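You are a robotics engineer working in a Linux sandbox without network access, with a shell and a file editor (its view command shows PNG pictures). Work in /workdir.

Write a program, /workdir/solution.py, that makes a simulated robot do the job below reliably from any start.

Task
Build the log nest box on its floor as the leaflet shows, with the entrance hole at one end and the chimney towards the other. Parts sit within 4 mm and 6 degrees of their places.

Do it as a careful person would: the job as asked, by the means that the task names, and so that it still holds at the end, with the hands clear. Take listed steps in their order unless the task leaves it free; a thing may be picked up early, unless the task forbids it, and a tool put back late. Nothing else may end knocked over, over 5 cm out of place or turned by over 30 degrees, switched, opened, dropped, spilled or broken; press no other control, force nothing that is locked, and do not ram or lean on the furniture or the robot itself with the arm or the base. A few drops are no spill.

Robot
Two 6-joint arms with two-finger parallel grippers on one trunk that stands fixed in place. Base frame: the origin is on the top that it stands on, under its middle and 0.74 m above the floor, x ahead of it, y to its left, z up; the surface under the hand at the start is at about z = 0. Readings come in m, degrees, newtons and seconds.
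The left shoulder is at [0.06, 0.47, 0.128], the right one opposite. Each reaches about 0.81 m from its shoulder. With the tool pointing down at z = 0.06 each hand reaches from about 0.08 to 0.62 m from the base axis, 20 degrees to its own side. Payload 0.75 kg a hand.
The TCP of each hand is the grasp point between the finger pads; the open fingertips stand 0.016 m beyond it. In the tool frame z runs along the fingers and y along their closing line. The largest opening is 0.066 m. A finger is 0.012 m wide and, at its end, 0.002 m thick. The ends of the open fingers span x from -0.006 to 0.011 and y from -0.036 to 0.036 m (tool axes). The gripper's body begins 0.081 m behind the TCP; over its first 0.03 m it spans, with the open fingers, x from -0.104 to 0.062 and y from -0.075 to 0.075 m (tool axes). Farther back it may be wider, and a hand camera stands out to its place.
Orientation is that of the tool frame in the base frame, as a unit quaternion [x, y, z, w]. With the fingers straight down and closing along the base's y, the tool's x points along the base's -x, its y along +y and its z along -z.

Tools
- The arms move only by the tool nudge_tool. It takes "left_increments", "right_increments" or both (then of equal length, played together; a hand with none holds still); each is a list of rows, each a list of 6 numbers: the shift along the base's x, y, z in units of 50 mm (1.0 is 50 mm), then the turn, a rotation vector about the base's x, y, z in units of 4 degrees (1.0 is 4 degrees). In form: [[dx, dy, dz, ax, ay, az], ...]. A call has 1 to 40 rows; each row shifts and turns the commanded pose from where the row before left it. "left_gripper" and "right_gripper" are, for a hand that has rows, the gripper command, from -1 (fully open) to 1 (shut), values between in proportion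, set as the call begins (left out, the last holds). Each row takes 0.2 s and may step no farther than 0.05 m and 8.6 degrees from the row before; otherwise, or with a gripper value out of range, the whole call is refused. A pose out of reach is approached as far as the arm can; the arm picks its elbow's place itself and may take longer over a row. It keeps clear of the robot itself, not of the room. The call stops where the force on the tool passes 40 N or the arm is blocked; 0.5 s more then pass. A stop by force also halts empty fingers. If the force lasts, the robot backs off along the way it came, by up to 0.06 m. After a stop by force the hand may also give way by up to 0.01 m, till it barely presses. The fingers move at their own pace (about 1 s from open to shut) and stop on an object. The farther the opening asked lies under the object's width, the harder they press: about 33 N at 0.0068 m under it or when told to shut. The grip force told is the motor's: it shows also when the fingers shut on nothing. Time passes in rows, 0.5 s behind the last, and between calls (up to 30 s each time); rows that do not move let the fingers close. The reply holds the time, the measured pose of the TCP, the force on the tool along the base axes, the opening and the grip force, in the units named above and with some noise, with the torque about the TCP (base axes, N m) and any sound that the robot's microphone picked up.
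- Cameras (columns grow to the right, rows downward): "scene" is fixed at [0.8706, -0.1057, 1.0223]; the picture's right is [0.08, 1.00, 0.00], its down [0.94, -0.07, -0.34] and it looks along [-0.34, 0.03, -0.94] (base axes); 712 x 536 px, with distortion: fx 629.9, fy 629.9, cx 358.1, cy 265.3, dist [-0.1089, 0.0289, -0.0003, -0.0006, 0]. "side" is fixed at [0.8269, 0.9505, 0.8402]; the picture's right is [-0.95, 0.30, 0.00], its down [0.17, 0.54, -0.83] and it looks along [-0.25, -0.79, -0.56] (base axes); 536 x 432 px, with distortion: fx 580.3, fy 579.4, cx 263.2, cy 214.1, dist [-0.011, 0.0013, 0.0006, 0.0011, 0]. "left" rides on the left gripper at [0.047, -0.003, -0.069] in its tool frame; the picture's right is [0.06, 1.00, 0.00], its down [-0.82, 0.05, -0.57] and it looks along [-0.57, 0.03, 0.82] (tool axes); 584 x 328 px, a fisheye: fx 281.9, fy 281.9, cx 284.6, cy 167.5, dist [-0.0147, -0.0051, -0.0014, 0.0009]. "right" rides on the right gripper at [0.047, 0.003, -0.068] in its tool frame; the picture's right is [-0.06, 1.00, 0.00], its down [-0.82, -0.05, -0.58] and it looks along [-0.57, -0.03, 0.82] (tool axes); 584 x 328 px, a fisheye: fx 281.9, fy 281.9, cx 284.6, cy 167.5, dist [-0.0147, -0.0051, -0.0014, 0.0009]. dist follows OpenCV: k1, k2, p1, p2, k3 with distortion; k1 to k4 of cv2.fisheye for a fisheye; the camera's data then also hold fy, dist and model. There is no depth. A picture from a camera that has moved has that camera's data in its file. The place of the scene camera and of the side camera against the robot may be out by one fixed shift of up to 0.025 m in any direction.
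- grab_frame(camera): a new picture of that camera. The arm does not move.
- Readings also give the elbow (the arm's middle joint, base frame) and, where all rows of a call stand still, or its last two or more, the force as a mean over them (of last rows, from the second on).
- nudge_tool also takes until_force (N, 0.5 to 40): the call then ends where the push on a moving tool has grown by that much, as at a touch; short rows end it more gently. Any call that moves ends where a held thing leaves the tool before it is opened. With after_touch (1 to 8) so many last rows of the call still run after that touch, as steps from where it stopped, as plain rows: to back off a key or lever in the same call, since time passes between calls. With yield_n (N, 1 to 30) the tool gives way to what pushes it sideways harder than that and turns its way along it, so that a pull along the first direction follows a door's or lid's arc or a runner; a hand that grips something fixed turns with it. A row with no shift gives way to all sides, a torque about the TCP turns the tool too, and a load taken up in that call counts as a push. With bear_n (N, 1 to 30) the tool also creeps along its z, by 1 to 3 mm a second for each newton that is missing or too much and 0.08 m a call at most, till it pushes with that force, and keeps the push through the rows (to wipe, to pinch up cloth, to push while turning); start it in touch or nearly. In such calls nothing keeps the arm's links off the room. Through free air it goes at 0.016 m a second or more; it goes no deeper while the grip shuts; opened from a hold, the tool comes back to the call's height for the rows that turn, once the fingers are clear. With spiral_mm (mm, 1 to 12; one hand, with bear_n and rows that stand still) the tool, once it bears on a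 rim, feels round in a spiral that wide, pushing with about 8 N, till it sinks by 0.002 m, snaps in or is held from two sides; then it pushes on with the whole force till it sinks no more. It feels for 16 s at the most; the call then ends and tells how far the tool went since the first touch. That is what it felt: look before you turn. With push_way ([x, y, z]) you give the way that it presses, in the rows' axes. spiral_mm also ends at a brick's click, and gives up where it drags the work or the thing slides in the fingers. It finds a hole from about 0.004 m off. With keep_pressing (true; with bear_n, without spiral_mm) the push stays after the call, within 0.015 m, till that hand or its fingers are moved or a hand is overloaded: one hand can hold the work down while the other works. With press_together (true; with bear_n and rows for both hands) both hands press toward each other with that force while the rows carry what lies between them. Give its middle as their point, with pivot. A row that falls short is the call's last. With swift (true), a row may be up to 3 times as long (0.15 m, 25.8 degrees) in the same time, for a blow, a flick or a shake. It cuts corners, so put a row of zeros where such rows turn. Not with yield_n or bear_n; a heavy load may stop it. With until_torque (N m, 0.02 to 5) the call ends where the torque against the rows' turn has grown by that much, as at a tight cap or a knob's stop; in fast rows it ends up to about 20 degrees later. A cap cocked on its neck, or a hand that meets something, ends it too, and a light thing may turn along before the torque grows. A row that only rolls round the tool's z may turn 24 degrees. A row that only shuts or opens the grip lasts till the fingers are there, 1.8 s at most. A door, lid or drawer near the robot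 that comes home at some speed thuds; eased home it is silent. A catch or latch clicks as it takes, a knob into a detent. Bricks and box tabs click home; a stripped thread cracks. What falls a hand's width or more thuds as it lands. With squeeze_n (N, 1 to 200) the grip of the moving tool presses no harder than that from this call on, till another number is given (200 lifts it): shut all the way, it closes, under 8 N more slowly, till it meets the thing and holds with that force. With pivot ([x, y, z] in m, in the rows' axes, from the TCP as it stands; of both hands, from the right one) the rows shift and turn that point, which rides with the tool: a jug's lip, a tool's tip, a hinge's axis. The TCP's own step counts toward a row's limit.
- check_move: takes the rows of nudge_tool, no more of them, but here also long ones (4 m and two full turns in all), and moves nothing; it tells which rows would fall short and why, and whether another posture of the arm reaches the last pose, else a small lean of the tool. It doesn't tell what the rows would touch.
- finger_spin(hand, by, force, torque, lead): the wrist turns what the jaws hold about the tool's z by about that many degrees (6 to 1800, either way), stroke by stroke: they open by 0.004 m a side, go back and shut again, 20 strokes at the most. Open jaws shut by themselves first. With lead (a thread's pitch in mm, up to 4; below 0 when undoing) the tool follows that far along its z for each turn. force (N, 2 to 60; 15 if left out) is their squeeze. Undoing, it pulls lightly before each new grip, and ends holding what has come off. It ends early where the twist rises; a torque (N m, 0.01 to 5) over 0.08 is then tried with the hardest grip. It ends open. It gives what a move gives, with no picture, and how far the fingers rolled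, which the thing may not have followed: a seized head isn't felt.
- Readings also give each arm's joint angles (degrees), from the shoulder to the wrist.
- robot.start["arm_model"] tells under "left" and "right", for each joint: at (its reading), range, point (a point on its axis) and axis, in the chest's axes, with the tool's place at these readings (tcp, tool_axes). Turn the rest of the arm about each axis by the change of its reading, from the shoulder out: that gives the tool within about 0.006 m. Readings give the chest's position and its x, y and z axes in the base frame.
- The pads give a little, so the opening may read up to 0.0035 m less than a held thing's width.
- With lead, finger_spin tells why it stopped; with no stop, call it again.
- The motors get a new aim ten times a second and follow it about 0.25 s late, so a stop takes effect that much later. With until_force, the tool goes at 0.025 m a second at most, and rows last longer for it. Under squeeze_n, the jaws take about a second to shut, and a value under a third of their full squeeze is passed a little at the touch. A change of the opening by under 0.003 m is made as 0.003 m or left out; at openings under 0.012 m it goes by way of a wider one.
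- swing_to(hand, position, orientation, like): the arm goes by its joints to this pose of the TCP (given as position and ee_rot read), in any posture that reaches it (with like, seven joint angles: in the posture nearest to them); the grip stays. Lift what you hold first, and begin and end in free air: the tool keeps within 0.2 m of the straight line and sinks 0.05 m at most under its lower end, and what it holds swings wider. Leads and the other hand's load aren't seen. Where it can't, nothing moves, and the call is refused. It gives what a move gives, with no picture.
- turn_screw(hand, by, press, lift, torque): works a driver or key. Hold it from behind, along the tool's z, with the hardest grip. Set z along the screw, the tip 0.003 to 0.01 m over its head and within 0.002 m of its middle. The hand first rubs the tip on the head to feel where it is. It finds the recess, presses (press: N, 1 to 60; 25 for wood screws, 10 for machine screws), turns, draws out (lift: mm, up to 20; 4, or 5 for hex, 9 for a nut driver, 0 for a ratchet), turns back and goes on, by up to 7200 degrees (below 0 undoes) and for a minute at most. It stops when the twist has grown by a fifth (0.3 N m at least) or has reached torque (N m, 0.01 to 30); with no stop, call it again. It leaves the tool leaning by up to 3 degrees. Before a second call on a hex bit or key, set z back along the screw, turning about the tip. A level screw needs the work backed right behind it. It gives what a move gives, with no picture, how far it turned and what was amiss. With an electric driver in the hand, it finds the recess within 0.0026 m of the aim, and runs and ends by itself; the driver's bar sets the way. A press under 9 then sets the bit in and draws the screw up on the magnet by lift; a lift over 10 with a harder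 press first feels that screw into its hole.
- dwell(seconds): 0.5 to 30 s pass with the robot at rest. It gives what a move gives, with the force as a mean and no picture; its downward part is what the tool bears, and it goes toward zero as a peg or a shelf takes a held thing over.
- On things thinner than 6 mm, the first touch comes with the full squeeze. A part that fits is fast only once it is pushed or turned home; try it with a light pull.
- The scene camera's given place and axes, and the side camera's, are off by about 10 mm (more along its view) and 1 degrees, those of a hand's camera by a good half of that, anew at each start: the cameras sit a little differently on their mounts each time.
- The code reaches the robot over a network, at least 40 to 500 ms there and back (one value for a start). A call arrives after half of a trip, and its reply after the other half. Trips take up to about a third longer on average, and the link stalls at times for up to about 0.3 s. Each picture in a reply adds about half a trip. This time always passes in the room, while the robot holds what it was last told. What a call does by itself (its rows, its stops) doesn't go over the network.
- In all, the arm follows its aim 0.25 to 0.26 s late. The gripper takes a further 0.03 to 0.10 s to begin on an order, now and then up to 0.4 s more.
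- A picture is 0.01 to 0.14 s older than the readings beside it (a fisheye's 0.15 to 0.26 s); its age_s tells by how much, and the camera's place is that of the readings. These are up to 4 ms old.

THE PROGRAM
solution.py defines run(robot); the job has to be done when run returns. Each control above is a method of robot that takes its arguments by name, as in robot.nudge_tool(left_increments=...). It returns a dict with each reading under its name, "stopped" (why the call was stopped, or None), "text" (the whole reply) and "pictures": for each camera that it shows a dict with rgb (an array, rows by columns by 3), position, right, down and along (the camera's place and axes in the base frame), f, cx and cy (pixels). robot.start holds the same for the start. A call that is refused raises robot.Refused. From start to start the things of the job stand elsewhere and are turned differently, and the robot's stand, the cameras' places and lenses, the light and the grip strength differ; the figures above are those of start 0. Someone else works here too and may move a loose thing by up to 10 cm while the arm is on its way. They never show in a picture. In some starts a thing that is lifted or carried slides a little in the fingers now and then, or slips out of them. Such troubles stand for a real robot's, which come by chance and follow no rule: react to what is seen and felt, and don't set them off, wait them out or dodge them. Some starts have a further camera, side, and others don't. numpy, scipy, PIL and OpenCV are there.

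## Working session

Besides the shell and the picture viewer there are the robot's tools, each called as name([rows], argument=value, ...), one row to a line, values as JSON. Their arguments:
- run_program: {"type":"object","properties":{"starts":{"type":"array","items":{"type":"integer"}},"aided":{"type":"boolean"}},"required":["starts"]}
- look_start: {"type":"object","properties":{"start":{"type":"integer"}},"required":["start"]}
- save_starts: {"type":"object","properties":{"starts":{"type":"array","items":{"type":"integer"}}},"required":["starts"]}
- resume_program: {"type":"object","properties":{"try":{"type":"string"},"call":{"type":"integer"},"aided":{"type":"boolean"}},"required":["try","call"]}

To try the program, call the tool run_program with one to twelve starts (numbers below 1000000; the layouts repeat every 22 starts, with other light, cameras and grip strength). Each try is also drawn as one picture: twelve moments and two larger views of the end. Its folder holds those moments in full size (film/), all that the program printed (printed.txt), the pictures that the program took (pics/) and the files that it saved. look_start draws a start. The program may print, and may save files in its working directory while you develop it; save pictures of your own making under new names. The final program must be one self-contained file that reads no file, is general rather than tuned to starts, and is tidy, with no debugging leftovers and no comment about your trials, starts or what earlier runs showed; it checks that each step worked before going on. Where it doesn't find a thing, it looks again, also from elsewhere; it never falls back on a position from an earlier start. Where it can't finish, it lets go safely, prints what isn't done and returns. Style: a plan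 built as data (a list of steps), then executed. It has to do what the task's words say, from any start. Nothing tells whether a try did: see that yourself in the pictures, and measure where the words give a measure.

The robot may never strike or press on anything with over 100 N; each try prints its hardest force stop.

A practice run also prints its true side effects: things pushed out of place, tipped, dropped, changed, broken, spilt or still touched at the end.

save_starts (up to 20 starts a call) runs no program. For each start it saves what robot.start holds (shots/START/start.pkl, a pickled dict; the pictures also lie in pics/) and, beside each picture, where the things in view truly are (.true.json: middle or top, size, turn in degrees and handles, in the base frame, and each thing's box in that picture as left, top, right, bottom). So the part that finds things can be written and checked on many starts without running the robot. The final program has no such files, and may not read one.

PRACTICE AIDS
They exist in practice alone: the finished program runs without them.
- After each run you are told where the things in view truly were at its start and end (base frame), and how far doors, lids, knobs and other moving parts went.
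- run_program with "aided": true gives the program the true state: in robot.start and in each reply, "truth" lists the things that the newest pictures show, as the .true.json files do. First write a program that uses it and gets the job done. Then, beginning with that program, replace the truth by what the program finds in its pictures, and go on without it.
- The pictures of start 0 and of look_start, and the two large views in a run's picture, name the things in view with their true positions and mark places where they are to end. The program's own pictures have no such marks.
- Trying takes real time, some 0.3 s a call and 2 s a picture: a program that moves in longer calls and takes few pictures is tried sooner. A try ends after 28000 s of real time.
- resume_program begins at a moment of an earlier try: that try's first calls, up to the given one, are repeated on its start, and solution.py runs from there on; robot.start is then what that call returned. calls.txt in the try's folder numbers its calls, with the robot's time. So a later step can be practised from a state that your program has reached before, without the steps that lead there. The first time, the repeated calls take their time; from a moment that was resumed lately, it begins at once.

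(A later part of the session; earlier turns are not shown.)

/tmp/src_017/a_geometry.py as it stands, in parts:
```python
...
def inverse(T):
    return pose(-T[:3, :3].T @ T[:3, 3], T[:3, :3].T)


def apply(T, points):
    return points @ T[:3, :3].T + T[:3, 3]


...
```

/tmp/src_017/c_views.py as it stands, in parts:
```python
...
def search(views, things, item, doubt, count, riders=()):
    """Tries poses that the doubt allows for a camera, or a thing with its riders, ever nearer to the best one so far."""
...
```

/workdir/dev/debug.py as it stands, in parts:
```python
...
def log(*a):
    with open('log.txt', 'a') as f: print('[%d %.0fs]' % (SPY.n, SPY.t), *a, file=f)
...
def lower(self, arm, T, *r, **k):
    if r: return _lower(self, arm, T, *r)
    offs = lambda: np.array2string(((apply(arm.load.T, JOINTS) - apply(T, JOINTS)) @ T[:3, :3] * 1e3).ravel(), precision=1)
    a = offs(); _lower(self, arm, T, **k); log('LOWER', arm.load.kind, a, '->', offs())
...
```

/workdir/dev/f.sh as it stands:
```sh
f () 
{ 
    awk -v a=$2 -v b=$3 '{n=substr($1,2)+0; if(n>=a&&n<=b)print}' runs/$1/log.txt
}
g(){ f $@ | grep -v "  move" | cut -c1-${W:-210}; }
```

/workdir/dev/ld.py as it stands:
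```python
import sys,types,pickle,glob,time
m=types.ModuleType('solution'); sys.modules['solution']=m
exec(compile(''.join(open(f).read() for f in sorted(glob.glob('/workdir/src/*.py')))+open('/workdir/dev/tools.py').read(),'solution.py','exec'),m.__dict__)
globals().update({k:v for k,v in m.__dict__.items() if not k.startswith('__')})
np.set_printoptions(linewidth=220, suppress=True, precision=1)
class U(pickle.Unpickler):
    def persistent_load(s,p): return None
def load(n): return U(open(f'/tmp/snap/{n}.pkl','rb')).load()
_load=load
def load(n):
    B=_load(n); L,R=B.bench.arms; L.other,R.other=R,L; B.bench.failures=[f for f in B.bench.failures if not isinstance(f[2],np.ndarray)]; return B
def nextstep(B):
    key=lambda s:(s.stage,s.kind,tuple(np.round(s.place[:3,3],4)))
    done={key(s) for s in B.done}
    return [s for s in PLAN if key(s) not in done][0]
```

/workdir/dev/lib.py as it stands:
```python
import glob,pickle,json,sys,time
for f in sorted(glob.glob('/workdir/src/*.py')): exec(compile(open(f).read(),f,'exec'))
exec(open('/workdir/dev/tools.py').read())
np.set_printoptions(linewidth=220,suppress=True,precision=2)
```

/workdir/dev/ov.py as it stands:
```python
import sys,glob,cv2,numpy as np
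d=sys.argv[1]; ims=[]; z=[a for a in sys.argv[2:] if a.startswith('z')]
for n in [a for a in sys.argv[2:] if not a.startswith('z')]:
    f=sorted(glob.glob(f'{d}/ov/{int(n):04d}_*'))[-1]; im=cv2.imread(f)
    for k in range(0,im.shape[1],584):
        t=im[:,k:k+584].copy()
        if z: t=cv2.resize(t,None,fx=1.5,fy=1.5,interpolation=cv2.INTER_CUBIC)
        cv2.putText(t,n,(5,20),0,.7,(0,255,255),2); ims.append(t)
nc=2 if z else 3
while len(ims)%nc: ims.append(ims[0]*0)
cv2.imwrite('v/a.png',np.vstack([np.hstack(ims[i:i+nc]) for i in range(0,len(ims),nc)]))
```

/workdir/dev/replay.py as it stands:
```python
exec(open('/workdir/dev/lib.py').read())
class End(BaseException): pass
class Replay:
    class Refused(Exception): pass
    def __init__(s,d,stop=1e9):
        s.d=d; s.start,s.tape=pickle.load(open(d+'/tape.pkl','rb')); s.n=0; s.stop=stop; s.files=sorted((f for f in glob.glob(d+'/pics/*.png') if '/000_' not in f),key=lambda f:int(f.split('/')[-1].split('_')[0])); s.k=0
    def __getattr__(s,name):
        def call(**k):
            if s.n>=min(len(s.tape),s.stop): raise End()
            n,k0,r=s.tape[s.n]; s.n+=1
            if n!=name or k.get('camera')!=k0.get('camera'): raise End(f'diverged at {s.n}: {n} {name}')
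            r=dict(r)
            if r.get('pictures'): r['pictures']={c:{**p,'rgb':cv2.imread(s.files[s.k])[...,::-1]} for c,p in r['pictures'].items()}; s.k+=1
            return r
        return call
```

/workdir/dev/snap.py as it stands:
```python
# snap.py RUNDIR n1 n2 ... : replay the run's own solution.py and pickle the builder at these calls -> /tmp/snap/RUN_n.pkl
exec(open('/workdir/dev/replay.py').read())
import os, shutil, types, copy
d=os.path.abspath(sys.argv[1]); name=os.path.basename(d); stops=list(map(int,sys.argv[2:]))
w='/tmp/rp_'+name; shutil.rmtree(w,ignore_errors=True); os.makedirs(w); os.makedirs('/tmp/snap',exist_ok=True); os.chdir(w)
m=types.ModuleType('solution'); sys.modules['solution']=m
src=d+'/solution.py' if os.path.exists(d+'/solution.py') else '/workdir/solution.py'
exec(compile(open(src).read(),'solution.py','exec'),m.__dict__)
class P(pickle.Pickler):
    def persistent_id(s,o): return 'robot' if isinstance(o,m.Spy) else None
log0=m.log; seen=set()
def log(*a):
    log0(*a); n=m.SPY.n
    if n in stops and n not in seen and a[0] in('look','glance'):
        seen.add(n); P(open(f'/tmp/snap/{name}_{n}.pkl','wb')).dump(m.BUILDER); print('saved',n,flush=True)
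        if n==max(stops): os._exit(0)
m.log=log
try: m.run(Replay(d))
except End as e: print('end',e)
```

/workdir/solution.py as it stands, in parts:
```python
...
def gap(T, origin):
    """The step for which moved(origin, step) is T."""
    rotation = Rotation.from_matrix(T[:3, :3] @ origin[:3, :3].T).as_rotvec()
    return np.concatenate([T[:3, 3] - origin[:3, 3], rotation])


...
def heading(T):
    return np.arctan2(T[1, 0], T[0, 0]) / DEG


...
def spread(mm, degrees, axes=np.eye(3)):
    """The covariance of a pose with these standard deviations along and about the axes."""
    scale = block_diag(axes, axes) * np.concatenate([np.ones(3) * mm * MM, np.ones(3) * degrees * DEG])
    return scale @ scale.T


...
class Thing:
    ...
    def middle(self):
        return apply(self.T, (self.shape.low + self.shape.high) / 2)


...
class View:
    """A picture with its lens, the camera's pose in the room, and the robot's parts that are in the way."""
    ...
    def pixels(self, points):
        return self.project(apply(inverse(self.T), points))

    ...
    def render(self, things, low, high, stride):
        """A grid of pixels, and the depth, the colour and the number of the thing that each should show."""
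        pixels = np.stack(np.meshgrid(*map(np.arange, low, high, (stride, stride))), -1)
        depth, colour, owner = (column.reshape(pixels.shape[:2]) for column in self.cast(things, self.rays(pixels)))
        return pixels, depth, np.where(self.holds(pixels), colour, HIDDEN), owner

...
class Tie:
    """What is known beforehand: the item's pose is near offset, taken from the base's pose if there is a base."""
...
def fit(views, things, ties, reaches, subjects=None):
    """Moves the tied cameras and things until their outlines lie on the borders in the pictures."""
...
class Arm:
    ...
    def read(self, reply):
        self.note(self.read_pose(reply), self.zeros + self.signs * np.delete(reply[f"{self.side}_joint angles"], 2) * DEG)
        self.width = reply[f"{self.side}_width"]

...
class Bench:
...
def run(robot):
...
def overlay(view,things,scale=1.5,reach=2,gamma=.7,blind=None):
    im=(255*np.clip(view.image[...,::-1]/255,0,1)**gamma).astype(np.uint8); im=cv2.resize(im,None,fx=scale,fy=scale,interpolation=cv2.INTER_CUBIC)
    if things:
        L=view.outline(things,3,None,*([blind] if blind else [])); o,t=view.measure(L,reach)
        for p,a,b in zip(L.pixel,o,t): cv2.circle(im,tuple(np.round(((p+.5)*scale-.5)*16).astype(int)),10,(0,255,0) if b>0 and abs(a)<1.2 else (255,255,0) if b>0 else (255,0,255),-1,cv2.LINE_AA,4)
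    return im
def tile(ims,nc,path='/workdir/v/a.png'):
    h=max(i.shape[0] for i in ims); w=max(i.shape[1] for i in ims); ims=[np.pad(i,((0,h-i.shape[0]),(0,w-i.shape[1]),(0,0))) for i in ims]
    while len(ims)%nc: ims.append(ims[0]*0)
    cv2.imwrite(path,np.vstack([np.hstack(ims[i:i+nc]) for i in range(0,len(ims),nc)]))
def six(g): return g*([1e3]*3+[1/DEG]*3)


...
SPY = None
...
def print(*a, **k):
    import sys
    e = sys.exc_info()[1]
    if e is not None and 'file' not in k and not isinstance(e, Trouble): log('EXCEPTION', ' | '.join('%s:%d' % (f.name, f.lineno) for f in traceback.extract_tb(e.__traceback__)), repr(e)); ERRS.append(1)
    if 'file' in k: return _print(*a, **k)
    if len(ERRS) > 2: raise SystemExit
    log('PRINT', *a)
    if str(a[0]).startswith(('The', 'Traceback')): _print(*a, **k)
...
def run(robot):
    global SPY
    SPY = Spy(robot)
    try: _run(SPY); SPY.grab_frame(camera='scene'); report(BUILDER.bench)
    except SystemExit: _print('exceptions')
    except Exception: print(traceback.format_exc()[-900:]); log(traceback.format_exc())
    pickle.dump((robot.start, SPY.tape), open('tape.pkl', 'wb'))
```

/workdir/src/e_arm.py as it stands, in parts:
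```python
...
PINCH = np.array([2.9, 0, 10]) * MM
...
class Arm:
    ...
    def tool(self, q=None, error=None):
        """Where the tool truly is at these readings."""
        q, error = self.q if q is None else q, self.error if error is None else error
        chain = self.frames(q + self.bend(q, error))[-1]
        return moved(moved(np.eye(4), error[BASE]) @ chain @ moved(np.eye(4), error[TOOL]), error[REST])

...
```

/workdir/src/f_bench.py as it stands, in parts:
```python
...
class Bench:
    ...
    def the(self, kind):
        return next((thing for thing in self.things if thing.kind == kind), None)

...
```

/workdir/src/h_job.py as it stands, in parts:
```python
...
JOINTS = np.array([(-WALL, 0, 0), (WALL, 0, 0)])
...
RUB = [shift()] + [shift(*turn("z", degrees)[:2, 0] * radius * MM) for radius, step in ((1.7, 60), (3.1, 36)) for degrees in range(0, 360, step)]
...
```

```bash
cd /workdir; export OMP_NUM_THREADS=1; cat > dev/tints.py <<'E'
# tints.py RUNDIR last : labelled raw pixels from the hand views -> /tmp/tints/RUN.pkl
exec(open('/workdir/dev/replay.py').read())
import os, shutil, types
d=os.path.abspath(sys.argv[1]); name=os.path.basename(d); last=int(sys.argv[2])
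w='/tmp/rp_'+name; shutil.rmtree(w,ignore_errors=True); os.makedirs(w); os.makedirs('/tmp/tints',exist_ok=True); os.chdir(w)
m=types.ModuleType('solution'); sys.modules['solution']=m
exec(compile(open(d+'/solution.py').read(),'solution.py','exec'),m.__dict__)
vi=m.View.__init__
def init(s,p,b=1.): vi(s,p,b); s.raw=p['rgb']; s.bal=b
m.View.__init__=init
adj=m.Bench.adjust; out=[]
def adjust(s,views,above=None):
    r=adj(s,views,above)
    for v in views.values():
        px,dep,col,own=v.render(s.things,(0,0),v.size,2)
        for c in m.WHITE,m.PINE:
            k=cv2.erode(np.uint8(col==c),np.ones((3,3)))>0
            out.append((c,v.bal,v.raw[px[k][:,1],px[k][:,0]]))
    if m.SPY.n>=last: pickle.dump(out,open(f'/tmp/tints/{name}.pkl','wb')); os._exit(0)
    return r
m.Bench.adjust=adjust
try: m.run(Replay(d))
except End: pickle.dump(out,open(f'/tmp/tints/{name}.pkl','wb'))
E
(ls -d runs/019_* runs/020_* | nohup xargs -P1 -I{} python3 dev/tints.py {} 60 > /tmp/tints.log 2>&1 &) ; cat > /tmp/a.py <<'E'
exec(open('/workdir/dev/ld.py').read())
ims=[]
for n in 68,70,72:
    B=load(f'020_start117_{n}'); b=B.bench
    th=min((t for t in b.things if t.kind=='log'),key=lambda t:np.linalg.norm(t.middle[:2]-(.58,-.07))); print(n,th.middle*1e3,heading(th.T),np.sqrt(np.diag(th.doubt))[:3]*1e3)
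    v=b.overview if n==68 else b.close_up; T=th.T
    s=fit([v],b.things,[Tie(th,th.T,spread(1.5,1))],(3,2))[th]; print(vars(s).keys() and (s.found,s.expected,s.share,s.weakest,s.good,s.poor), six(gap(th.T,T))); th.T=T
    if n==68:
        im=overlay(v,b.things,3); u,w=(v.pixels(th.middle)*3).astype(int); ims.append(im[max(w-260,0):w+200,max(u-400,0):u+400])
tile(ims,1)
E
python3 /tmp/a.py
```

```text
68 [584.2 -74.3  23.5] -89.94660907171466 [1.1 1.1 0.3]
(np.int64(33), 34, np.float64(0.9166666666666666), np.float64(0.8742106257383796), np.True_, np.False_) [-0.6 -0.4  0.1  0.   0.3  0. ]
70 [584.2 -74.3  23.5] -89.94660907171466 [1.1 1.1 0.3]
(np.int64(5), 113, np.float64(0.043478260869565216), np.float64(0.07444458419770202), np.False_, np.True_) [-0.7 -0.  -0.2 -0.2 -0.   0.7]
72 [584.2 -74.3  23.5] -89.94660907171466 [1.1 1.1 0.3]
(np.int64(33), 185, np.float64(0.17647058823529413), np.float64(0.09294782948581982), np.False_, np.True_) [ 1.  -0.1  0.5 -0.   0.   0.6]
```

```bash
cd /workdir; . dev/f.sh; W=170 f 020_start121 575 700 | grep -v "  move\|evidence" | head -70; cat src/e_arm.py | sed -n 95,300p
```

```text
[575 932s] look  +S r 245/294 d[-0.   0.1 -0.3  0.   0.   0. ] load 94/103 g[-0.2 -0.2  0.1  0.2 -0.3 -0. ] l 222/249 d[-0.1  0.   0.  -0.   0.   0. ] floor 45/45 1.3s
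[575 932s] misfit plain gable [-2.5  1.1 -0.3] dz 0.4
[579 935s] look  +S r 246/295 d[ 0.1  0.1  0.2  0.1 -0.  -0. ] load 94/103 g[-0.4 -0.1  0.1  0.1 -0.4 -0.1] l 233/251 d[-0.1 -0.  -0.1  0.   0.   0. ] floor 44/46 1.4s
[579 935s] > let_go right
[580 938s]   opening r 32.0 -> 32.0
[584 940s] look  +S r 354/386 d[-0.2 -0.3 -1.4 -0.2  0.1 -0. ] l 238/258 d[-0.   0.   0.1  0.   0.  -0. ] floor 27/28 1.2s
[584 940s] === END True cpu 15
[585 940s] glance scene
[585 940s] === STEP 9 ridge pole [  0.    0.  157.5]
[585 940s] > take left ridge pole  
[585 940s] > park right 
[588 954s] look  l 232/282 d[ 0.7 -0.3 -0.7  0.1 -0.1  0. ] floor 19/24 0.3s
[590 956s] look  l 227/247 d[ 0.6  0.7 -1.1 -0.1 -0.2 -0.1] floor 23/25 0.2s
[593 961s]   opening l 0.0 -> 14.7
[595 963s] look  l 224/237 d[ 0.  -0.7 -0.3 -0.   0.   0. ] load 105/111 g[ 1.2  0.2 -1.4  0.3  0.2  0.1] floor 20/23 0.3s
[595 963s] > set_in left ridge pole 
[595 963s] > watch left  
[601 982s] look  +S l 294/325 d[ 0.2 -0.2 -0.5 -0.2 -0.   0. ] load 156/174 g[ 2.8  0.1  3.1 -0.  -0.4 -0.3] r 439/499 d[ 0.4  0.4  0.1 -0.2  0.   0. ] floor 29/33 MOVED leaflet [ 1.   3.4  0.   0.  -0.   0.1] 2.3s
[605 987s] look  +S l 307/333 d[ 0.1 -0.2 -0.1 -0.1 -0.  -0. ] load 147/166 g[ 0.7  0.   0.4 -0.3  1.  -0.3] r 412/489 d[ 0.1 -0.3 -0.   0.  -0.   0. ] floor 27/31 2.3s
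[606 994s] LOWER ridge pole [ 1.6 -1.  10.5  1.5  0.6 14.6] -> [-0.1 -0.7  7.9 -0.2 -0.8 10.6]
[609 994s] look  +S l 291/341 d[ 0.   0.2 -0.3 -0.1  0.  -0. ] load 133/172 g[ 0.1  0.   0.1  0.   0.5 -0.1] r 423/490 d[ 0.1 -0.2 -0.1  0.  -0.   0. ] floor 27/31 2.5s
[609 994s] misfit ridge pole [-0.  -0.9  9.1] dz -3.8
[610 998s] RUB ridge pole 1 [0. 0.] sank 4.3
[613 998s] look  +S l 312/345 d[-0.1  0.  -0.1 -0.   0.  -0. ] load 146/165 g[ 0.3 -0.   0.2 -0.   3.6  0. ] r 421/487 d[ 0.1 -0.1 -0.   0.  -0.  -0. ] floor 27/33 2.4s
[613 998s] misfit ridge pole [ 0.4 -0.5  4.8] dz -10.2
[617 1004s] look  +S l 302/335 d[ 0.1 -0.  -0.2  0.1 -0.   0. ] load 154/171 g[ 0.2  0.   0.4 -0.1  0.4 -0.1] r 425/496 d[ 0.1 -0.  -0.  -0.   0.  -0. ] floor 32/37 2.1s
[621 1009s] look  +S l 317/347 d[ 0.  -0.1  0.   0.  -0.  -0. ] load 146/166 g[-0.3  0.  -0.6 -0.2 -0.3 -0.2] r 422/486 d[ 0.  -0.  -0.1  0.   0.  -0. ] floor 28/31 2.5s
[622 1015s] LOWER ridge pole [-1.  -1.2 13.4 -1.   0.4 16. ] -> [ 1.3 -0.4  2.4  1.3 -0.5  4.7]
[625 1015s] look  +S l 309/346 d[ 0.   0.1 -0.2 -0.   0.1  0. ] load 146/167 g[ 0.  -0.1  0.3  0.5  5.1  0.3] r 421/481 d[-0. -0. -0.  0. -0. -0.] floor 31/32 2.5s
[625 1015s] misfit ridge pole [ 1.5 -0.3  3.5] dz -12.5
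[625 1015s] TROUBLE the left arm cannot reach that far
[625 1015s] PRINT Stage 9: the left arm cannot reach that far.
[625 1015s] > recover
[626 1020s] > park right 
[629 1026s] look  +S l 275/302 d[ 0.   0.3  0.   0.1 -0.  -0.1] load 98/106 g[-0.7 -0.  -0.2  0.3  0.4  0.2] floor 2/2 1.3s
[630 1026s] glance scene
[630 1026s] === STEP 9 ridge pole [  0.    0.  157.5]
[630 1026s] > put_down left
[632 1036s] look  l 99/105 d[-0.  0.  0.  0.  0. -0.] load 99/105 g[ 0.4 -0.   0.6  0.1  0.2  0. ] floor 0/0 0.1s
[634 1040s] LOWER ridge pole [ 1.1 -0.2 12.1  1.1  0.4 11.3] -> [0.1 0.2 1.2 0.1 0.3 0.6]
[634 1040s] > let_go left
[635 1041s]   opening l 26.0 -> 25.9
[637 1043s] look  l 142/150 d[-0.1 -0.2 -0.4  0.   0.  -0. ] floor 0/0 0.1s
[637 1043s] === END False cpu 2
[638 1043s] glance scene
[638 1043s] === STEP 9 ridge pole [  0.    0.  157.5]
[638 1043s] > take left ridge pole  
[640 1046s] look  l 140/151 d[-1.1 -1.9 -0.3 -0.4  0.1  0. ] floor 0/0 MOVED ridge pole [ 1.7  2.7  1.   0.8 -0.1  0.1] 0.1s
[642 1047s] look  l 147/152 d[-0.1 -0.3  0.3 -0.   0.   0. ] floor 0/0 0.1s
[645 1052s]   opening l 0.0 -> 14.7
[647 1054s] look  l 88/94 d[-0.2 -0.   0.1 -0.   0.  -0. ] load 85/91 g[-0.9  0.2  1.4  0.4  1.1 -0. ] floor 0/0 0.1s
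[647 1054s] > set_in left ridge pole 
[647 1054s] > watch left  
[652 1066s] look  +S l 285/310 d[-0.1  0.3 -0.5 -0.1 -0.  -0. ] load 135/159 g[ 2.3  0.1  2.  -0.3 -0.1 -0.4] r 429/507 d[ 0.3  0.3 -0.2 -0.1  0.   0. ] floor 30/34 2.2s
[656 1070s] look  +S l 287/320 d[ 0.1  0.2 -0.2 -0.1  0.  -0. ] load 136/157 g[ 2.1 -0.   1.6 -0.1 -0.5 -0.1] r 428/486 d[-0.   0.2 -0.  -0.  -0.  -0. ] floor 29/32 2.6s
[660 1076s] look  +S l 300/330 d[-0.  -0.  -0.  -0.1 -0.   0. ] load 135/158 g[ 0.4  0.  -0.  -0.2 -0.1 -0.2] r 414/484 d[ 0.1  0.  -0.1  0.   0.  -0. ] floor 28/31 2.4s
[661 1082s] LOWER ridge pole [ 1.  -1.2 12.8  1.   0.3 14.3] -> [1.  0.1 3.2 1.  0.3 2.6]
[664 1082s] look  +S l 303/333 d[-0.   0.2 -0.4 -0.1  0.  -0. ] load 132/148 g[-0.  -0.   0.2  0.6  6.5 -0. ] r 418/480 d[-0.  -0.1  0.   0.  -0.  -0. ] floor 29/31 2.4s
[664 1082s] misfit ridge pole [1.2 0.2 2.4] dz -12.5
[679 1104s] TROUBLE the left arm cannot reach that far
[679 1104s] PRINT Stage 9: the left arm cannot reach that far.
[679 1104s] > recover
[680 1107s] > park right 
[683 1111s] look  +S l 270/312 d[ 0.5  0.2  0.2  0.1  0.1 -0.1] load 75/87 g[-0.   0.  -0.8 -0.5  1.8  0.4] floor 1/2 MOVED log [-1.8  3.1 -0.3 -0.3 -0.1  1.4] MOVED log [-2.7  1.5 -0.6 -0.3 -0.1  1.1] MOVED plain gable [-4.   2.  -0.7 -0.4 -0.2  1.2] 1.2s
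[684 1111s] glance scene
[684 1111s] === STEP 9 ridge pole [  0.    0.  157.5]
[684 1111s] > put_down left
[686 1120s] look  l 90/96 d[ 0.3  0.4  0.   0.  -0.   0.1] load 88/94 g[ 0.4 -0.1  1.1  0.4  0.1  0.1] floor 0/0 0.1s
[688 1124s] LOWER ridge pole [-0.7 -0.  12.  -0.7  1.  10.3] -> [-1.1  1.3  2.4 -1.1  1.6  1.6]
[688 1124s] > let_go left
        return error[ZEROS] + error[GIVE] * (weight(q) - (0, 6, 3, 0, 0, 0))

    def tool(self, q=None, error=None):
        """Where the tool truly is at these readings."""
        q, error = self.q if q is None else q, self.error if error is None else error
        chain = self.frames(q + self.bend(q, error))[-1]
        return moved(moved(np.eye(4), error[BASE]) @ chain @ moved(np.eye(4), error[TOOL]), error[REST])

    def joints_for(self, T):
        """The readings at which the tool truly has this pose, or None if it is out of reach."""
        base, tool = (inverse(moved(np.eye(4), self.error[part])) for part in (BASE, TOOL))
        true = self.inverse_kinematics(base @ moved(T, -self.error[REST]) @ tool)
        if true is None:
            return None
        return true - self.bend(true - self.bend(true, self.error), self.error)

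    def posture(self, T):
        q = self.joints_for(T)
        if q is None:
            raise Trouble(f"the {self.side} arm cannot reach that far")
        return q

    def overhang(self, q):
        """How far the wrist stands out from the waist's axis."""
        return self.lengths[:2] @ np.sin([q[1], q[1] + q[2]])

    def strain(self, q):
        """How awkward a posture is; infinite beyond the joints' limits."""
        if q is None or (q < self.low).any() or (q > self.high).any() or self.overhang(q) < 0.1:
            return np.inf
        spare = np.minimum(np.minimum(q - self.low, self.high - q) / DEG, 26)
        return 0.25 * ((30 / (spare + 4) - 1) ** 2).sum() + 0.05 * (q[3] ** 2 + q[5] ** 2)

    def body(self, q=None, width=None):
        """The fingers, the palm and the two links."""
        q = self.q if q is None else q
        base, frames = moved(np.eye(4), self.error[BASE]), self.frames(q + self.bend(q, self.error))
        links = [Thing("upper arm", base @ frames[1]), Thing("forearm", base @ frames[2])]
        return gripper(self.tool(q), self.width if width is None else width) + links

    def cargo(self, q=None):
        """The load in that posture, if there is one."""
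        return [Thing(self.load.kind, self.tool(q) @ self.grip)] if self.load else []

    def raised(self, q, height):
        """The posture in which shoulder and wrist have lifted the fingertips straight up by that height."""
        goal, step = shift(z=height) @ self.frames(q)[-1] @ pose(PINCH), np.zeros(6)
        for _ in range(2 * bool(height)):
            tip = self.frames(q + step)[-1] @ pose(PINCH)
            J = self.jacobian(q + step, tip[:3, 3]) * (SHOULDER | WRIST) / TAKING[:, None]
            step = np.linalg.solve(J.T @ J + 200 * np.eye(6), J.T @ (gap(goal, tip) / TAKING + J @ step))
        return np.clip(q + step, np.minimum(q, self.low), np.maximum(q, self.high))

    def lifted(self, q, level):
        """The posture in which the shoulder, and after it the elbow, have lifted the tool towards that level."""
        for joint, least in (1, -22 * DEG), (2, 30 * DEG):
            step = np.eye(6)[joint] * DEG
            while self.tool(q)[2, 3] < level and q[joint] > least and self.overhang(q - step) > 0.14:
                q = q - step
        return q

    def withdrawn(self, height):
        """The posture in which the open fingers have left what was between them."""
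        back = self.joints_for(self.tool() @ shift(z=-height))
        return back if abs(self.tool()[2, 1]) > 0.3 and back is not None else self.raised(self.q, height)

    def has_lost_load(self):
        return self.load is not None and self.width < 0.6 * self.thickness

    # -- learning from the hand's camera

    def camera(self):
        """The camera's expected pose, and how that depends on the errors."""
        T = self.tool() @ self.mount
        steps = np.eye(len(ERRORS)) * 1e-5
        return T, np.array([gap(self.tool(error=self.error + step) @ self.mount, T) for step in steps]).T / 1e-5

    def camera_doubt(self):
        H = self.camera()[1]
        return H @ self.doubt @ H.T

    def learn(self, seen, doubt_left):
        """Takes in where a fit has put the camera."""
        for _ in range(3):
            T, H = self.camera()
            before = H @ self.doubt @ H.T
            gain = self.doubt @ H.T @ np.linalg.inv(before)
            self.error = self.error + gain @ gap(seen, T)
        left = np.linalg.inv(np.linalg.inv(doubt_left + spread(0.2, 0.05)) + 1e-3 * np.linalg.inv(before))
        self.doubt = self.doubt - gain @ (before - left) @ gain.T

    def forget(self, share, upset=0):
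        """Lets that share of what is known about the rest lapse, and allows for an upset of so many times its size."""
        keep = np.ones(len(ERRORS))
        keep[REST] = 1 - share
        self.error = self.error * keep
        self.doubt = self.doubt * np.outer(keep, keep) + np.diag((1 - keep ** 2) * ERRORS ** 2)
        self.doubt[REST, REST] += np.diag((upset * ERRORS[REST]) ** 2)

    def note(self, T, q):
        """Takes in a new reading of the tool's pose together with the joint angles, which are rounded differently."""
        chain = self.frames(q)[-1]
        J = self.jacobian(q, chain[:3, 3]) * 0.05 * DEG
        q = q + 0.05 * DEG * J.T @ np.linalg.solve(J @ J.T + spread(0.1, 0.06), gap(T, chain))
        self.forget(1 - np.exp(-np.linalg.norm(q - self.q) / (60 * DEG) - 0.01))
        self.q = q
        if self.load:
            self.load.T = self.tool() @ self.grip

    # -- moving

    def read(self, reply):
        self.note(self.read_pose(reply), self.zeros + self.signs * np.delete(reply[f"{self.side}_joint angles"], 2) * DEG)
        self.width = reply[f"{self.side}_width"]

    def send(self, rows, **options):
        reply = self.robot.nudge_tool(**{f"{self.side}_increments": np.round(rows, 6).tolist()}, **options)
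        self.read(reply)
        if reply["stopped"]:
            offset = self.other.aim - self.other.q
            self.other.read(reply)
            self.other.aim = self.other.q + offset
            self.break_off(f"was stopped: {reply['stopped']}")

    def break_off(self, why):
        self.aim, self.idle = self.q, np.zeros(6, bool)
        self.drag_doubt[:6, :6] += spread(3, 0.5)
        raise Trouble(f"the {self.side} arm {why}")

    def rows_to(self, aim, pace):
        """Rows that take the joints to a new aim, easing in and out."""
        for count in itertools.count(2):
            speed = np.minimum(1, np.minimum(np.arange(count) + 0.6, count - 0.6 - np.arange(count)) / 2.5)
            path = [self.frames(self.aim + share * (aim - self.aim))[-1] for share in np.cumsum([0, *speed]) / speed.sum()]
            steps = np.array([gap(after, before) for before, after in zip(path, path[1:])])
            if (np.linalg.norm(steps.reshape(-1, 2, 3), axis=2) < pace * np.array([45 * MM, 8.2 * DEG])).all():
                self.aim = aim
                return list(steps / np.repeat([50 * MM, 4 * DEG], 3))

    def move(self, *goals, pace=1.0, touching=False, bearing=False, opening=None):
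        """Takes the readings through these postures, allowing for sag and play. Idle joints rest in the middle of their play."""
        options = {} if opening is None else {f"{self.side}_gripper": 1 - 2 * opening / FULL_WIDTH}
        start, way, rows = self.q, np.zeros(6), []
        for before, goal in zip((start,) + goals, goals):
            way = np.where(np.abs(goal - before) > 0.02 * DEG, np.sign(goal - before), way)
            way[SHOULDER & bearing] = 1
            sag, play = self.sag_and_play(goal)
            rows += self.rows_to(np.where(self.idle & (way == 0), self.aim, goal - sag + way * play), pace) + [np.zeros(6)]
        self.idle = way == 0
        for first in range(0, len(rows), 40):
            self.send(rows[first:first + 40], **options)
        if np.abs(self.q - goals[-1]).max() > 8 * DEG:
            self.break_off("did not get where it was sent")
        if not touching:
            self.learn_drag(goals[-1], way, min(1, np.linalg.norm(goals[-1] - start) / (40 * DEG)))

    def sag_and_play(self, q):
        return self.drag[0] + self.drag[1] * weight(q), np.maximum(0, self.drag[2] + BINDING * np.abs(weight(q)))

    def learn_drag(self, goal, way, change):
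        """Corrects the aim, the sag and the play by how far the joints that moved or slipped have missed their goal."""
        self.drag_doubt[6:, 6:] += np.diag(np.outer([0.2 + change, 0, 0.1 + 0.4 * change], DRIFT).ravel() ** 2)
        miss = self.q - goal
        slip = 0.5 * np.sign(miss) * (way == 0) * ~WRIST * (np.abs(miss) > 0.15 * DEG)
        moving = way + slip != 0
        T = self.frames(self.aim)[-1]
        from_pose = np.linalg.inv(self.jacobian(self.aim, T[:3, 3])) @ block_diag(np.eye(3), T[:3, :3])
        H = np.hstack([from_pose, np.eye(6), np.diag(weight(goal)), -np.diag(way + slip)])[moving]
        scatter = np.diag(((1 + 0.5 * change + 2 * np.abs(slip)) * SCATTER)[moving] ** 2)
        gain = self.drag_doubt @ H.T @ np.linalg.inv(H @ self.drag_doubt @ H.T + scatter)
        step = (gain @ np.clip(miss + slip * self.sag_and_play(goal)[1], -DEG, DEG)[moving]).reshape(4, 6)
        self.aim, self.drag = self.aim + from_pose @ step[0], self.drag + step[1:]
        self.drag_doubt = self.drag_doubt - gain @ H @ self.drag_doubt

    def set_opening(self, opening, **options):
        self.send([np.zeros(6)], **{f"{self.side}_gripper": 1 - 2 * opening / FULL_WIDTH}, **options)

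    def fewest_moves(self, T, point, tolerance, choices=((0, 0), (1, 0), (0, 1), (1, 1))):
        """A posture near enough to a pose, at a point, that leaves the waist and the elbow as they stand if it can."""
        exact = self.posture(T)
        J = self.jacobian(exact + self.bend(exact, self.error), point - self.error[BASE][:3]) / tolerance[:, None]
        scatter = (np.linalg.norm(J, axis=0) * SCATTER) ** 2
        options = []
        for waist, elbow in choices:
            free = np.array([waist, 1, elbow, 1, 1, 1], bool)
            off = (self.q - exact) * ~free
            off[free] = -np.linalg.lstsq(J[:, free], J @ off, rcond=None)[0]
            options.append((((J @ off) ** 2).sum() + scatter @ free, np.where(free, exact + off, self.q)))
        return min(options, key=lambda option: option[0])[1]

    def poise(self, T, point, tolerance, height):
        """Brings the tool to that height, from where shoulder and wrist can lower it to a pose. Tells how far it had to go."""
        start = self.tool()
        for _ in range(4):
            above = self.raised(self.fewest_moves(T, point, tolerance), height)
            if (np.abs(above - self.q) < np.array([0.01, 0.35, 0.01, 0.7, 0.7, 1]) * DEG).all():
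                break
            self.move(np.where(SHOULDER & (np.abs(above - self.q) < 0.35 * DEG), self.q, above), pace=0.4)
        return distance(self.tool(), start)[0]

    def descend(self, T, point, tolerance, pace, bearing=False):
        """Trims the wrist, and then lowers the tool straight to a pose."""
        goal = self.fewest_moves(T, point, tolerance, [(0, 0)])
        height = apply(self.tool() - self.tool(goal), PINCH)[2]
        trimmed = [] if bearing or height < 4 * MM else [self.raised(goal, height - MM)]
        self.move(*trimmed, goal, pace=pace, touching=True, bearing=bearing)
```

```bash
cd /workdir; . dev/f.sh; W=150 f 020_start121 700 945 | grep "misfit\|RUB\|LOWER\|> \|STEP\|TROUBLE" | cut -c1-130 | head -75;  python3 dev/ov.py runs/020_start121 601 625 664 
```

```text
[701 1139s] > set_in left ridge pole 
[701 1139s] > watch left  
[711 1160s] LOWER ridge pole [ 1.7 -0.7 14.8  1.6  0.6 19.7] -> [ 0.7 -0.9  2.   0.7 -0.7  3.8]
[714 1160s] misfit ridge pole [ 1.2 -0.8  2.8] dz -12.9
[731 1184s] RUB ridge pole 17 None sank 1.0
[740 1196s] LOWER ridge pole [-1.4 -0.6 10.7 -1.5  1.2 14.4] -> [ 0.8 -0.2  1.7  0.8  0.1  5.3]
[743 1196s] misfit ridge pole [ 0.4 -0.1  2.9] dz -12.7
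[743 1196s] TROUBLE the left arm cannot reach that far
[743 1196s] > recover
[744 1201s] > park right 
[748 1207s] === STEP 9 ridge pole [  0.    0.  157.5]
[748 1207s] > put_down left
[752 1221s] LOWER ridge pole [-0.7  0.9 14.5 -0.7  1.3 12.5] -> [-0.7 -0.4  0.6 -0.7  0.4  0.1]
[752 1221s] > let_go left
[753 1222s]   opening l 26.0 -> 25.9
[756 1224s] === STEP 9 ridge pole [  0.    0.  157.5]
[756 1224s] > take left ridge pole  
[763 1233s]   opening l 0.0 -> 14.7
[765 1235s] > set_in left ridge pole 
[765 1235s] > watch left  
[775 1257s] LOWER ridge pole [ 1.1 -0.9 15.8  1.1  0.5 17.2] -> [ 1.3 -0.1  4.1  1.3  0.5  3.7]
[778 1257s] misfit ridge pole [1.7 0.1 3.5] dz -10.8
[795 1282s] RUB ridge pole 17 None sank 1.4
[804 1295s] LOWER ridge pole [-1.2  0.3 10.9 -1.3  2.  14.7] -> [ 1.6 -0.3  4.1  1.5 -0.6  7.9]
[807 1295s] misfit ridge pole [ 1.8 -0.5  5.8] dz -7.4
[808 1299s] RUB ridge pole 1 [0. 0.] sank 2.9
[811 1299s] misfit ridge pole [-0.7 -0.5  2.7] dz -12.9
[815 1304s] TROUBLE the left arm cannot reach that far
[815 1304s] > recover
[816 1309s] > park right 
[820 1315s] misfit plain gable [ 1.2 -1.1 -0.8] dz 0.3
[820 1315s] === STEP 9 ridge pole [  0.    0.  157.5]
[820 1315s] > put_down left
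[824 1328s] LOWER ridge pole [-1.7  0.5 14.  -1.8  1.7 11.3] -> [0.  0.8 1.1 0.  1.1 0.4]
[824 1328s] > let_go left
[825 1330s]   opening l 26.0 -> 25.9
[828 1332s] misfit plain gable [ 1.2 -1.1 -0. ] dz 0.0
[828 1332s] === STEP 9 ridge pole [  0.    0.  157.5]
[828 1332s] > take left ridge pole  
[835 1341s]   opening l 0.0 -> 14.7
[837 1343s] > set_in left ridge pole 
[837 1343s] > watch left  
[847 1365s] LOWER ridge pole [ 1.2 -0.8 14.2  1.1  0.7 17.2] -> [ 0.8 -0.1 -1.8  0.8 -0.5 -2.2]
[850 1365s] misfit ridge pole [ 1.  -0.1 -2.1] dz -1.2
[851 1369s] LOWER ridge pole [-0.   0.1  6.3 -0.  -0.1  7.5] -> [1.6 0.6 2.6 1.6 0.5 3.7]
[854 1369s] misfit ridge pole [2.2 0.2 2.9] dz -0.2
[854 1369s] > centre left ridge pole 
[854 1369s] misfit ridge pole [ 2.2 -0.4  2.5] dz 0.1
[858 1373s] misfit ridge pole [ 1.6 -0.1  2.7] dz -0.0
[862 1378s] misfit ridge pole [ 1.6 -0.4  2.6] dz 0.0
[866 1382s] > let_go left
[867 1386s]   opening l 26.0 -> 25.9
[872 1388s] === STEP 10 roof [  0.    0.  105.3]
[872 1388s] > take left roof  
[881 1410s]   opening l 0.0 -> 27.5
[883 1412s] > set_in left roof 
[883 1412s] > watch left  
[894 1440s] LOWER roof [-3.4 -1.7 23.5 -3.5  0.3 19.2] -> [ 1.   0.4  0.3  1.  -0.4  0.3]
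[897 1440s] misfit roof [ 0.8 -0.   0.3] dz -0.2
[897 1440s] > centre left roof 
[897 1440s] misfit roof [0.6 0.6 0.1] dz -0.5
[897 1440s] > let_go left
[898 1444s]   opening l 38.0 -> 38.4
[903 1446s] === STEP 11 chimney [ 40.2   0.  216.6]
[903 1446s] > take left chimney  
[910 1463s]   opening l 0.0 -> 25.3
[912 1465s] > set_in left chimney 
[912 1465s] > watch left  
[925 1485s] LOWER chimney [-0.3 -4.1 11.9 -0.3 -1.6  9.1] -> [-0.1 -1.7  9.1 -0.1 -0.6  6. ]
[928 1485s] misfit chimney [ 0.1 -1.3  8.5] dz 0.7
[929 1488s] RUB chimney 1 [0. 0.] sank 8.9
[932 1488s] misfit chimney [ 0.1 -1.1 -0.5] dz 0.5
[933 1491s] LOWER chimney [ 0.   0.1 11.6 -0.  -0.1  9.4] -> [ 0.2 -0.6  1.   0.2 -0.5  0.4]
[936 1491s] misfit chimney [ 0.7 -1.8  0.7] dz 0.1
[936 1491s] > centre left chimney 
```

View /workdir/v/a.png

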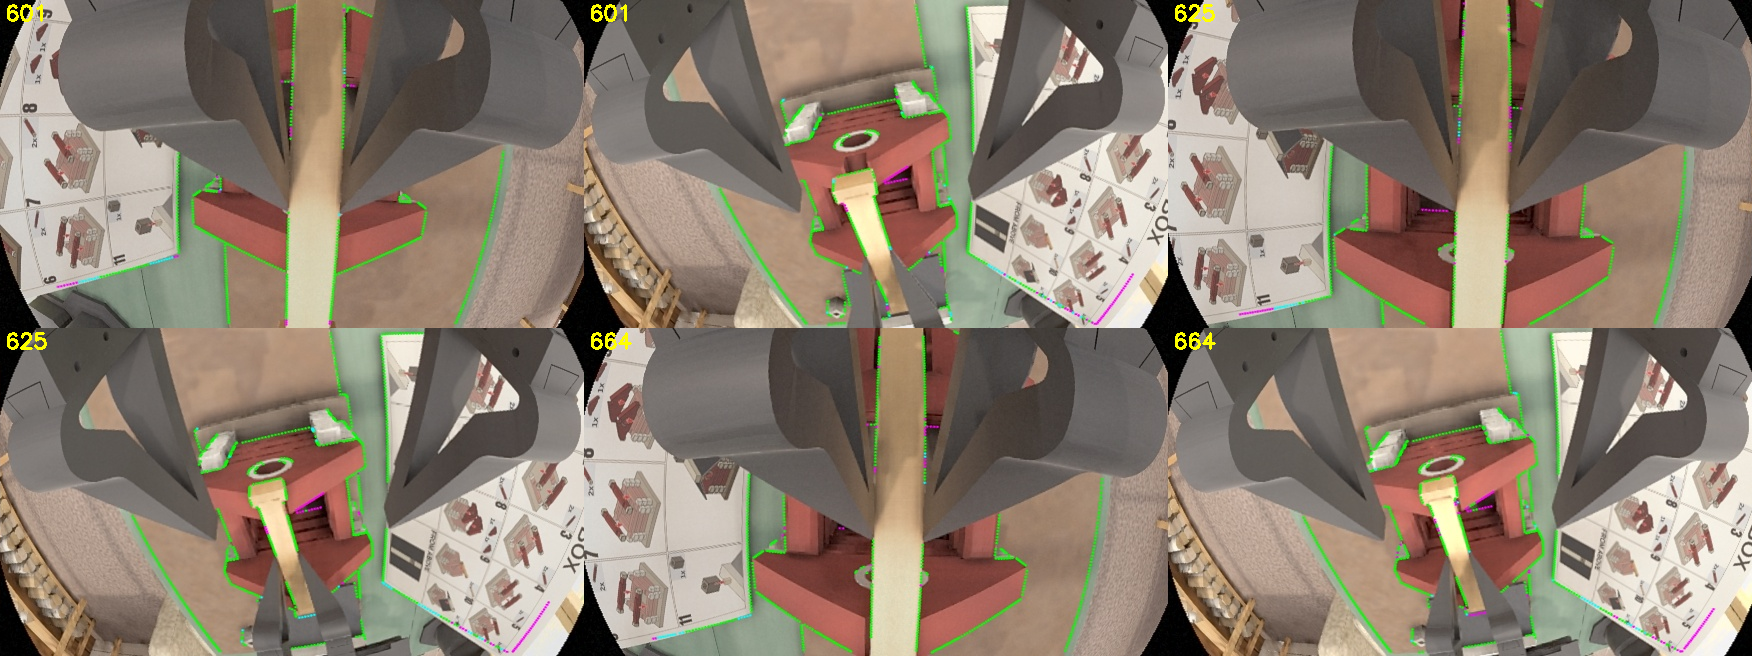

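```bash
cd /workdir; cat > dev/stats.py <<'E'
import sys,re
for d in sys.argv[1:]:
    L=open(d+'/log.txt').read().split('\n'); c={}; mode=None
    for l in L:
        m=re.search(r'\] > (set_in|put_down) (\w+)',l)
        if m: mode=m.group(1); side=m.group(2)[0].upper()
        m=re.search(r'\] LOWER ([a-z ]+?) \[',l)
        if m and mode=='set_in': c[m.group(1).split()[-1]]=c.get(m.group(1).split()[-1],'')+side.lower()
        m=re.search(r'\] RUB ([a-z ]+?) (\d+) (\S+)',l)
        if m: c[m.group(1).split()[-1]]+='(%s%s)'%(m.group(2),'X'*(m.group(3)=='None'))
    print(d[5:],'logs',len(re.findall('[lr]',c.get('log',''))),c.get('log','').count('('),c.get('log','').count('X'),*['%s:%s'%(k,c.get(k)) for k in('gable','pole','roof','chimney')])
E
python3 dev/stats.py runs/019_* runs/020_*; ls /tmp/tints | wc -l
```

```text
019_start100 logs 12 0 0 gable:lr pole:r(1)r roof:r(1) chimney:l(8)l
019_start101 logs 12 2 0 gable:lr pole:rr roof:r chimney:ll
019_start102 logs 12 1 0 gable:lr pole:rr roof:r chimney:ll
019_start103 logs 12 0 0 gable:l(3)r pole:rr roof:r chimney:ll
019_start104 logs 12 1 0 gable:lr pole:rr roof:r chimney:ll
019_start105 logs 12 1 0 gable:l(6)r pole:r(2)r roof:r chimney:ll
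019_start106 logs 12 1 0 gable:lr pole:r(8)rr roof:r chimney:ll
019_start107 logs 12 4 0 gable:lr pole:r(12)rr roof:r chimney:l(1)l
019_start108 logs 13 1 1 gable:ll pole:rr roof:r chimney:l(15)l
019_start109 logs 12 2 0 gable:l(4)l(10)lr pole:rr roof:r chimney:ll
019_start110 logs 12 2 0 gable:lr pole:rr roof:r chimney:ll
020_start111 logs 12 1 0 gable:lr pole:rr roof:r chimney:l(2)l
020_start112 logs 12 2 0 gable:r(4)r pole:l(1)l(1)l roof:l chimney:ll
020_start113 logs 12 1 0 gable:lr pole:r(1)r roof:r chimney:ll
020_start114 logs 12 1 0 gable:rr pole:rr roof:r chimney:l(2)l
020_start115 logs 13 5 1 gable:rr pole:rr roof:r chimney:ll
020_start116 logs 12 0 0 gable:lr pole:rr roof:r chimney:ll
020_start117 logs 4 1 0 gable:None pole:None roof:None chimney:None
020_start118 logs 12 0 0 gable:l(1)r pole:rr roof:r chimney:l(1)l
020_start119 logs 12 2 0 gable:lr pole:rr roof:l chimney:ll
020_start120 logs 12 1 0 gable:lr pole:rr roof:r chimney:ll
020_start121 logs 12 1 0 gable:rr(1)r pole:l(1)lll(17X)ll(17X)l(1)ll roof:l chimney:l(1)l
1
```

```bash
cd /workdir; export OMP_NUM_THREADS=1; cat /tmp/tints.log; ls /tmp/tints; mkdir -p /tmp/snapwork; sed -i "s#w='/tmp/rp_'+name#w='/tmp/rq_'+name#" dev/tints.py; timeout 570 python3 dev/snap.py runs/020_start121 584 625 660 664 714 743 846 850; ls /tmp/tints | wc -l
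```

```text
019_start100.pkl
019_start101.pkl
saved 584
saved 625
saved 660
saved 664
saved 714
saved 743
saved 846
saved 850
11
```

```bash
cd /workdir; export OMP_NUM_THREADS=1; cat > /tmp/a.py <<'E'
exec(open('/workdir/dev/ld.py').read())
ims=[]
for n in 584,625,660,664,714,743,846,850:
    B=load(f'020_start121_{n}'); b=B.bench; F=b.the('floor').T; pole=b.the('ridge pole')
    s='%d '%n
    for k in 'entrance gable','plain gable':
        g=b.the(k); r=inverse(F)@g.T; s+=' %s slot %s yaw %.1f'%(k[:3],apply(r,np.array([0,0,.0675]))*1e3,(heading(r)%180)-90)
    J=apply(inverse(F)@pole.T,JOINTS)*1e3; J=J[np.argsort(J[:,0])]; print(s,' pole',J[0],J[1], 'pinch',apply(inverse(F)@b.arms[0].tool(),PINCH)*1e3,'tips',apply(inverse(F)@b.arms[0].tool(),np.array([0,0,.016]))*1e3, 'z',(inverse(F)@b.arms[0].tool())[:3,2]*10)
    if n in(664,743,850):
        import copy as cp
        v=b.close_up; ims.append(overlay(v,b.things,1.5,gamma=.9))
tile(ims,2)
E
python3 /tmp/a.py; grep -n "def gable\|def pole\|ridge pole" -A9 src/b_shapes.py | head -60; grep -n "^PINCH\|^SEATING\|^TAKING\|RUBBING" src/*.py | head -4
```

```text
584  ent slot [-56.6  -1.2 156.7] yaw 0.0 pla slot [ 55.2  -1.9 157.2] yaw -0.1  pole [185.4 -71.9   8. ] [187.8  40.1   8. ] pinch [203.3   4.6 206.3] tips [197.1   4.6 203.9] z [-6.8 -0.1 -7.4]
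625  ent slot [-58.   -1.9 156.4] yaw -0.2 pla slot [ 54.5  -1.7 157.3] yaw -0.0  pole [-57.8  -1.  175.4] [ 53.5  -1.1 163.4] pinch [ -9.   -1.3 170. ] tips [-10.1  -1.4 163.4] z [-5.8 -0.2 -8.2]
660  ent slot [-57.3  -2.  156.3] yaw -0.0 pla slot [ 54.9  -2.2 156.6] yaw 0.3  pole [-57.9  -1.9 180. ] [ 54.1  -0.6 178.8] pinch [ -7.7  -1.5 183.2] tips [ -9.3  -1.7 176.7] z [-6.4 -0.2 -7.7]
664  ent slot [-58.6  -1.9 156.6] yaw 0.0 pla slot [ 53.7  -2.  157.6] yaw 0.4  pole [-57.8  -2.  174.4] [ 53.5  -1.4 162.1] pinch [ -7.9  -1.9 172.1] tips [ -9.4  -2.  165.6] z [-6.3 -0.1 -7.8]
714  ent slot [-57.4  -0.7 156.7] yaw 1.0 pla slot [ 54.5   2.1 158. ] yaw 1.6  pole [-57.    0.1 175.3] [ 54.2   2.6 162.8] pinch [ -8.1   1.  169.8] tips [ -9.8   0.9 163.3] z [-6.4 -0.3 -7.7]
743  ent slot [-57.   -1.  156.7] yaw 1.0 pla slot [ 55.3   2.5 157.5] yaw 1.5  pole [-56.1  -0.7 174.9] [ 55.2   2.7 162.7] pinch [ -7.7   0.6 168.8] tips [ -8.6   0.5 162.2] z [-5.5 -0.2 -8.4]
846  ent slot [-55.6  -1.4 156.5] yaw 1.1 pla slot [ 56.1   2.6 156.8] yaw 1.7  pole [-57.1  -1.8 183.1] [ 54.8   2.9 180.4] pinch [ -7.7   0.1 184.3] tips [ -9.3  -0.1 177.8] z [-6.4 -0.4 -7.7]
850  ent slot [-55.8  -1.3 156.4] yaw 1.0 pla slot [ 55.9   2.4 156.6] yaw 1.6  pole [-57.1  -0.8 164.4] [ 54.9   1.9 163.5] pinch [ -7.5   0.2 166.4] tips [ -8.9   0.1 159.8] z [-6.2 -0.2 -7.9]
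122:        "ridge pole": [(PINE, block(-69, 69, -7.6, 7.6, -7.6, 7.6))] + paired([(PINE, block(69, 77.3, -11.3, 11.3, -7.6, 7.6))], 0),
123-        "roof": [(WHITE, block(-90, 90, -14, 14, 69.8, 93.3)), (PINE, block(35.1, 45.3, -5.1, 5.1, 93.3, 112.1))] + paired([
124-            (SLATE, prism([(0, 66.8), (90.4, 0), (94.5, 5.5), (4.1, 72.3)], 0, -89.8, 89.8))], 1),
125-        "chimney": [(STONE, block(-12.7, 12.7, -12.7, 12.7, -18.3, 18.3)), (BLACK, block(-5.2, 5.2, -5.2, 5.2, -18.4, 18.4))],
126-        "finger": finger,
127-        "other finger": mirrored(finger, 1),
128-        "palm": [(HIDDEN, corners) for corners in (
129-            block(-26, 26, -77, 77, -105, -71), block(42, 64, -12, 12, -92, -72),
130-            block(-106, -58, -23, 23, -140, -92), prism(circle(0, 0, 36), 2, -235, -105))],
131-        "table": [(ANY, block(-200, 900, -1000, 1000, -50, 0))],
src/e_arm.py:9:PINCH = np.array([2.9, 0, 10]) * MM
src/e_arm.py:14:TAKING = np.repeat([1.0 * MM, 1.2 * DEG], 3)
src/e_arm.py:15:SEATING = np.array([0.5 * MM, 0.5 * MM, 0.5 * MM, 1.0 * DEG, 1.0 * DEG, 0.4 * DEG])
src/e_arm.py:16:RUBBING = SEATING * (1, 1, 1, 3, 3, 1)
```

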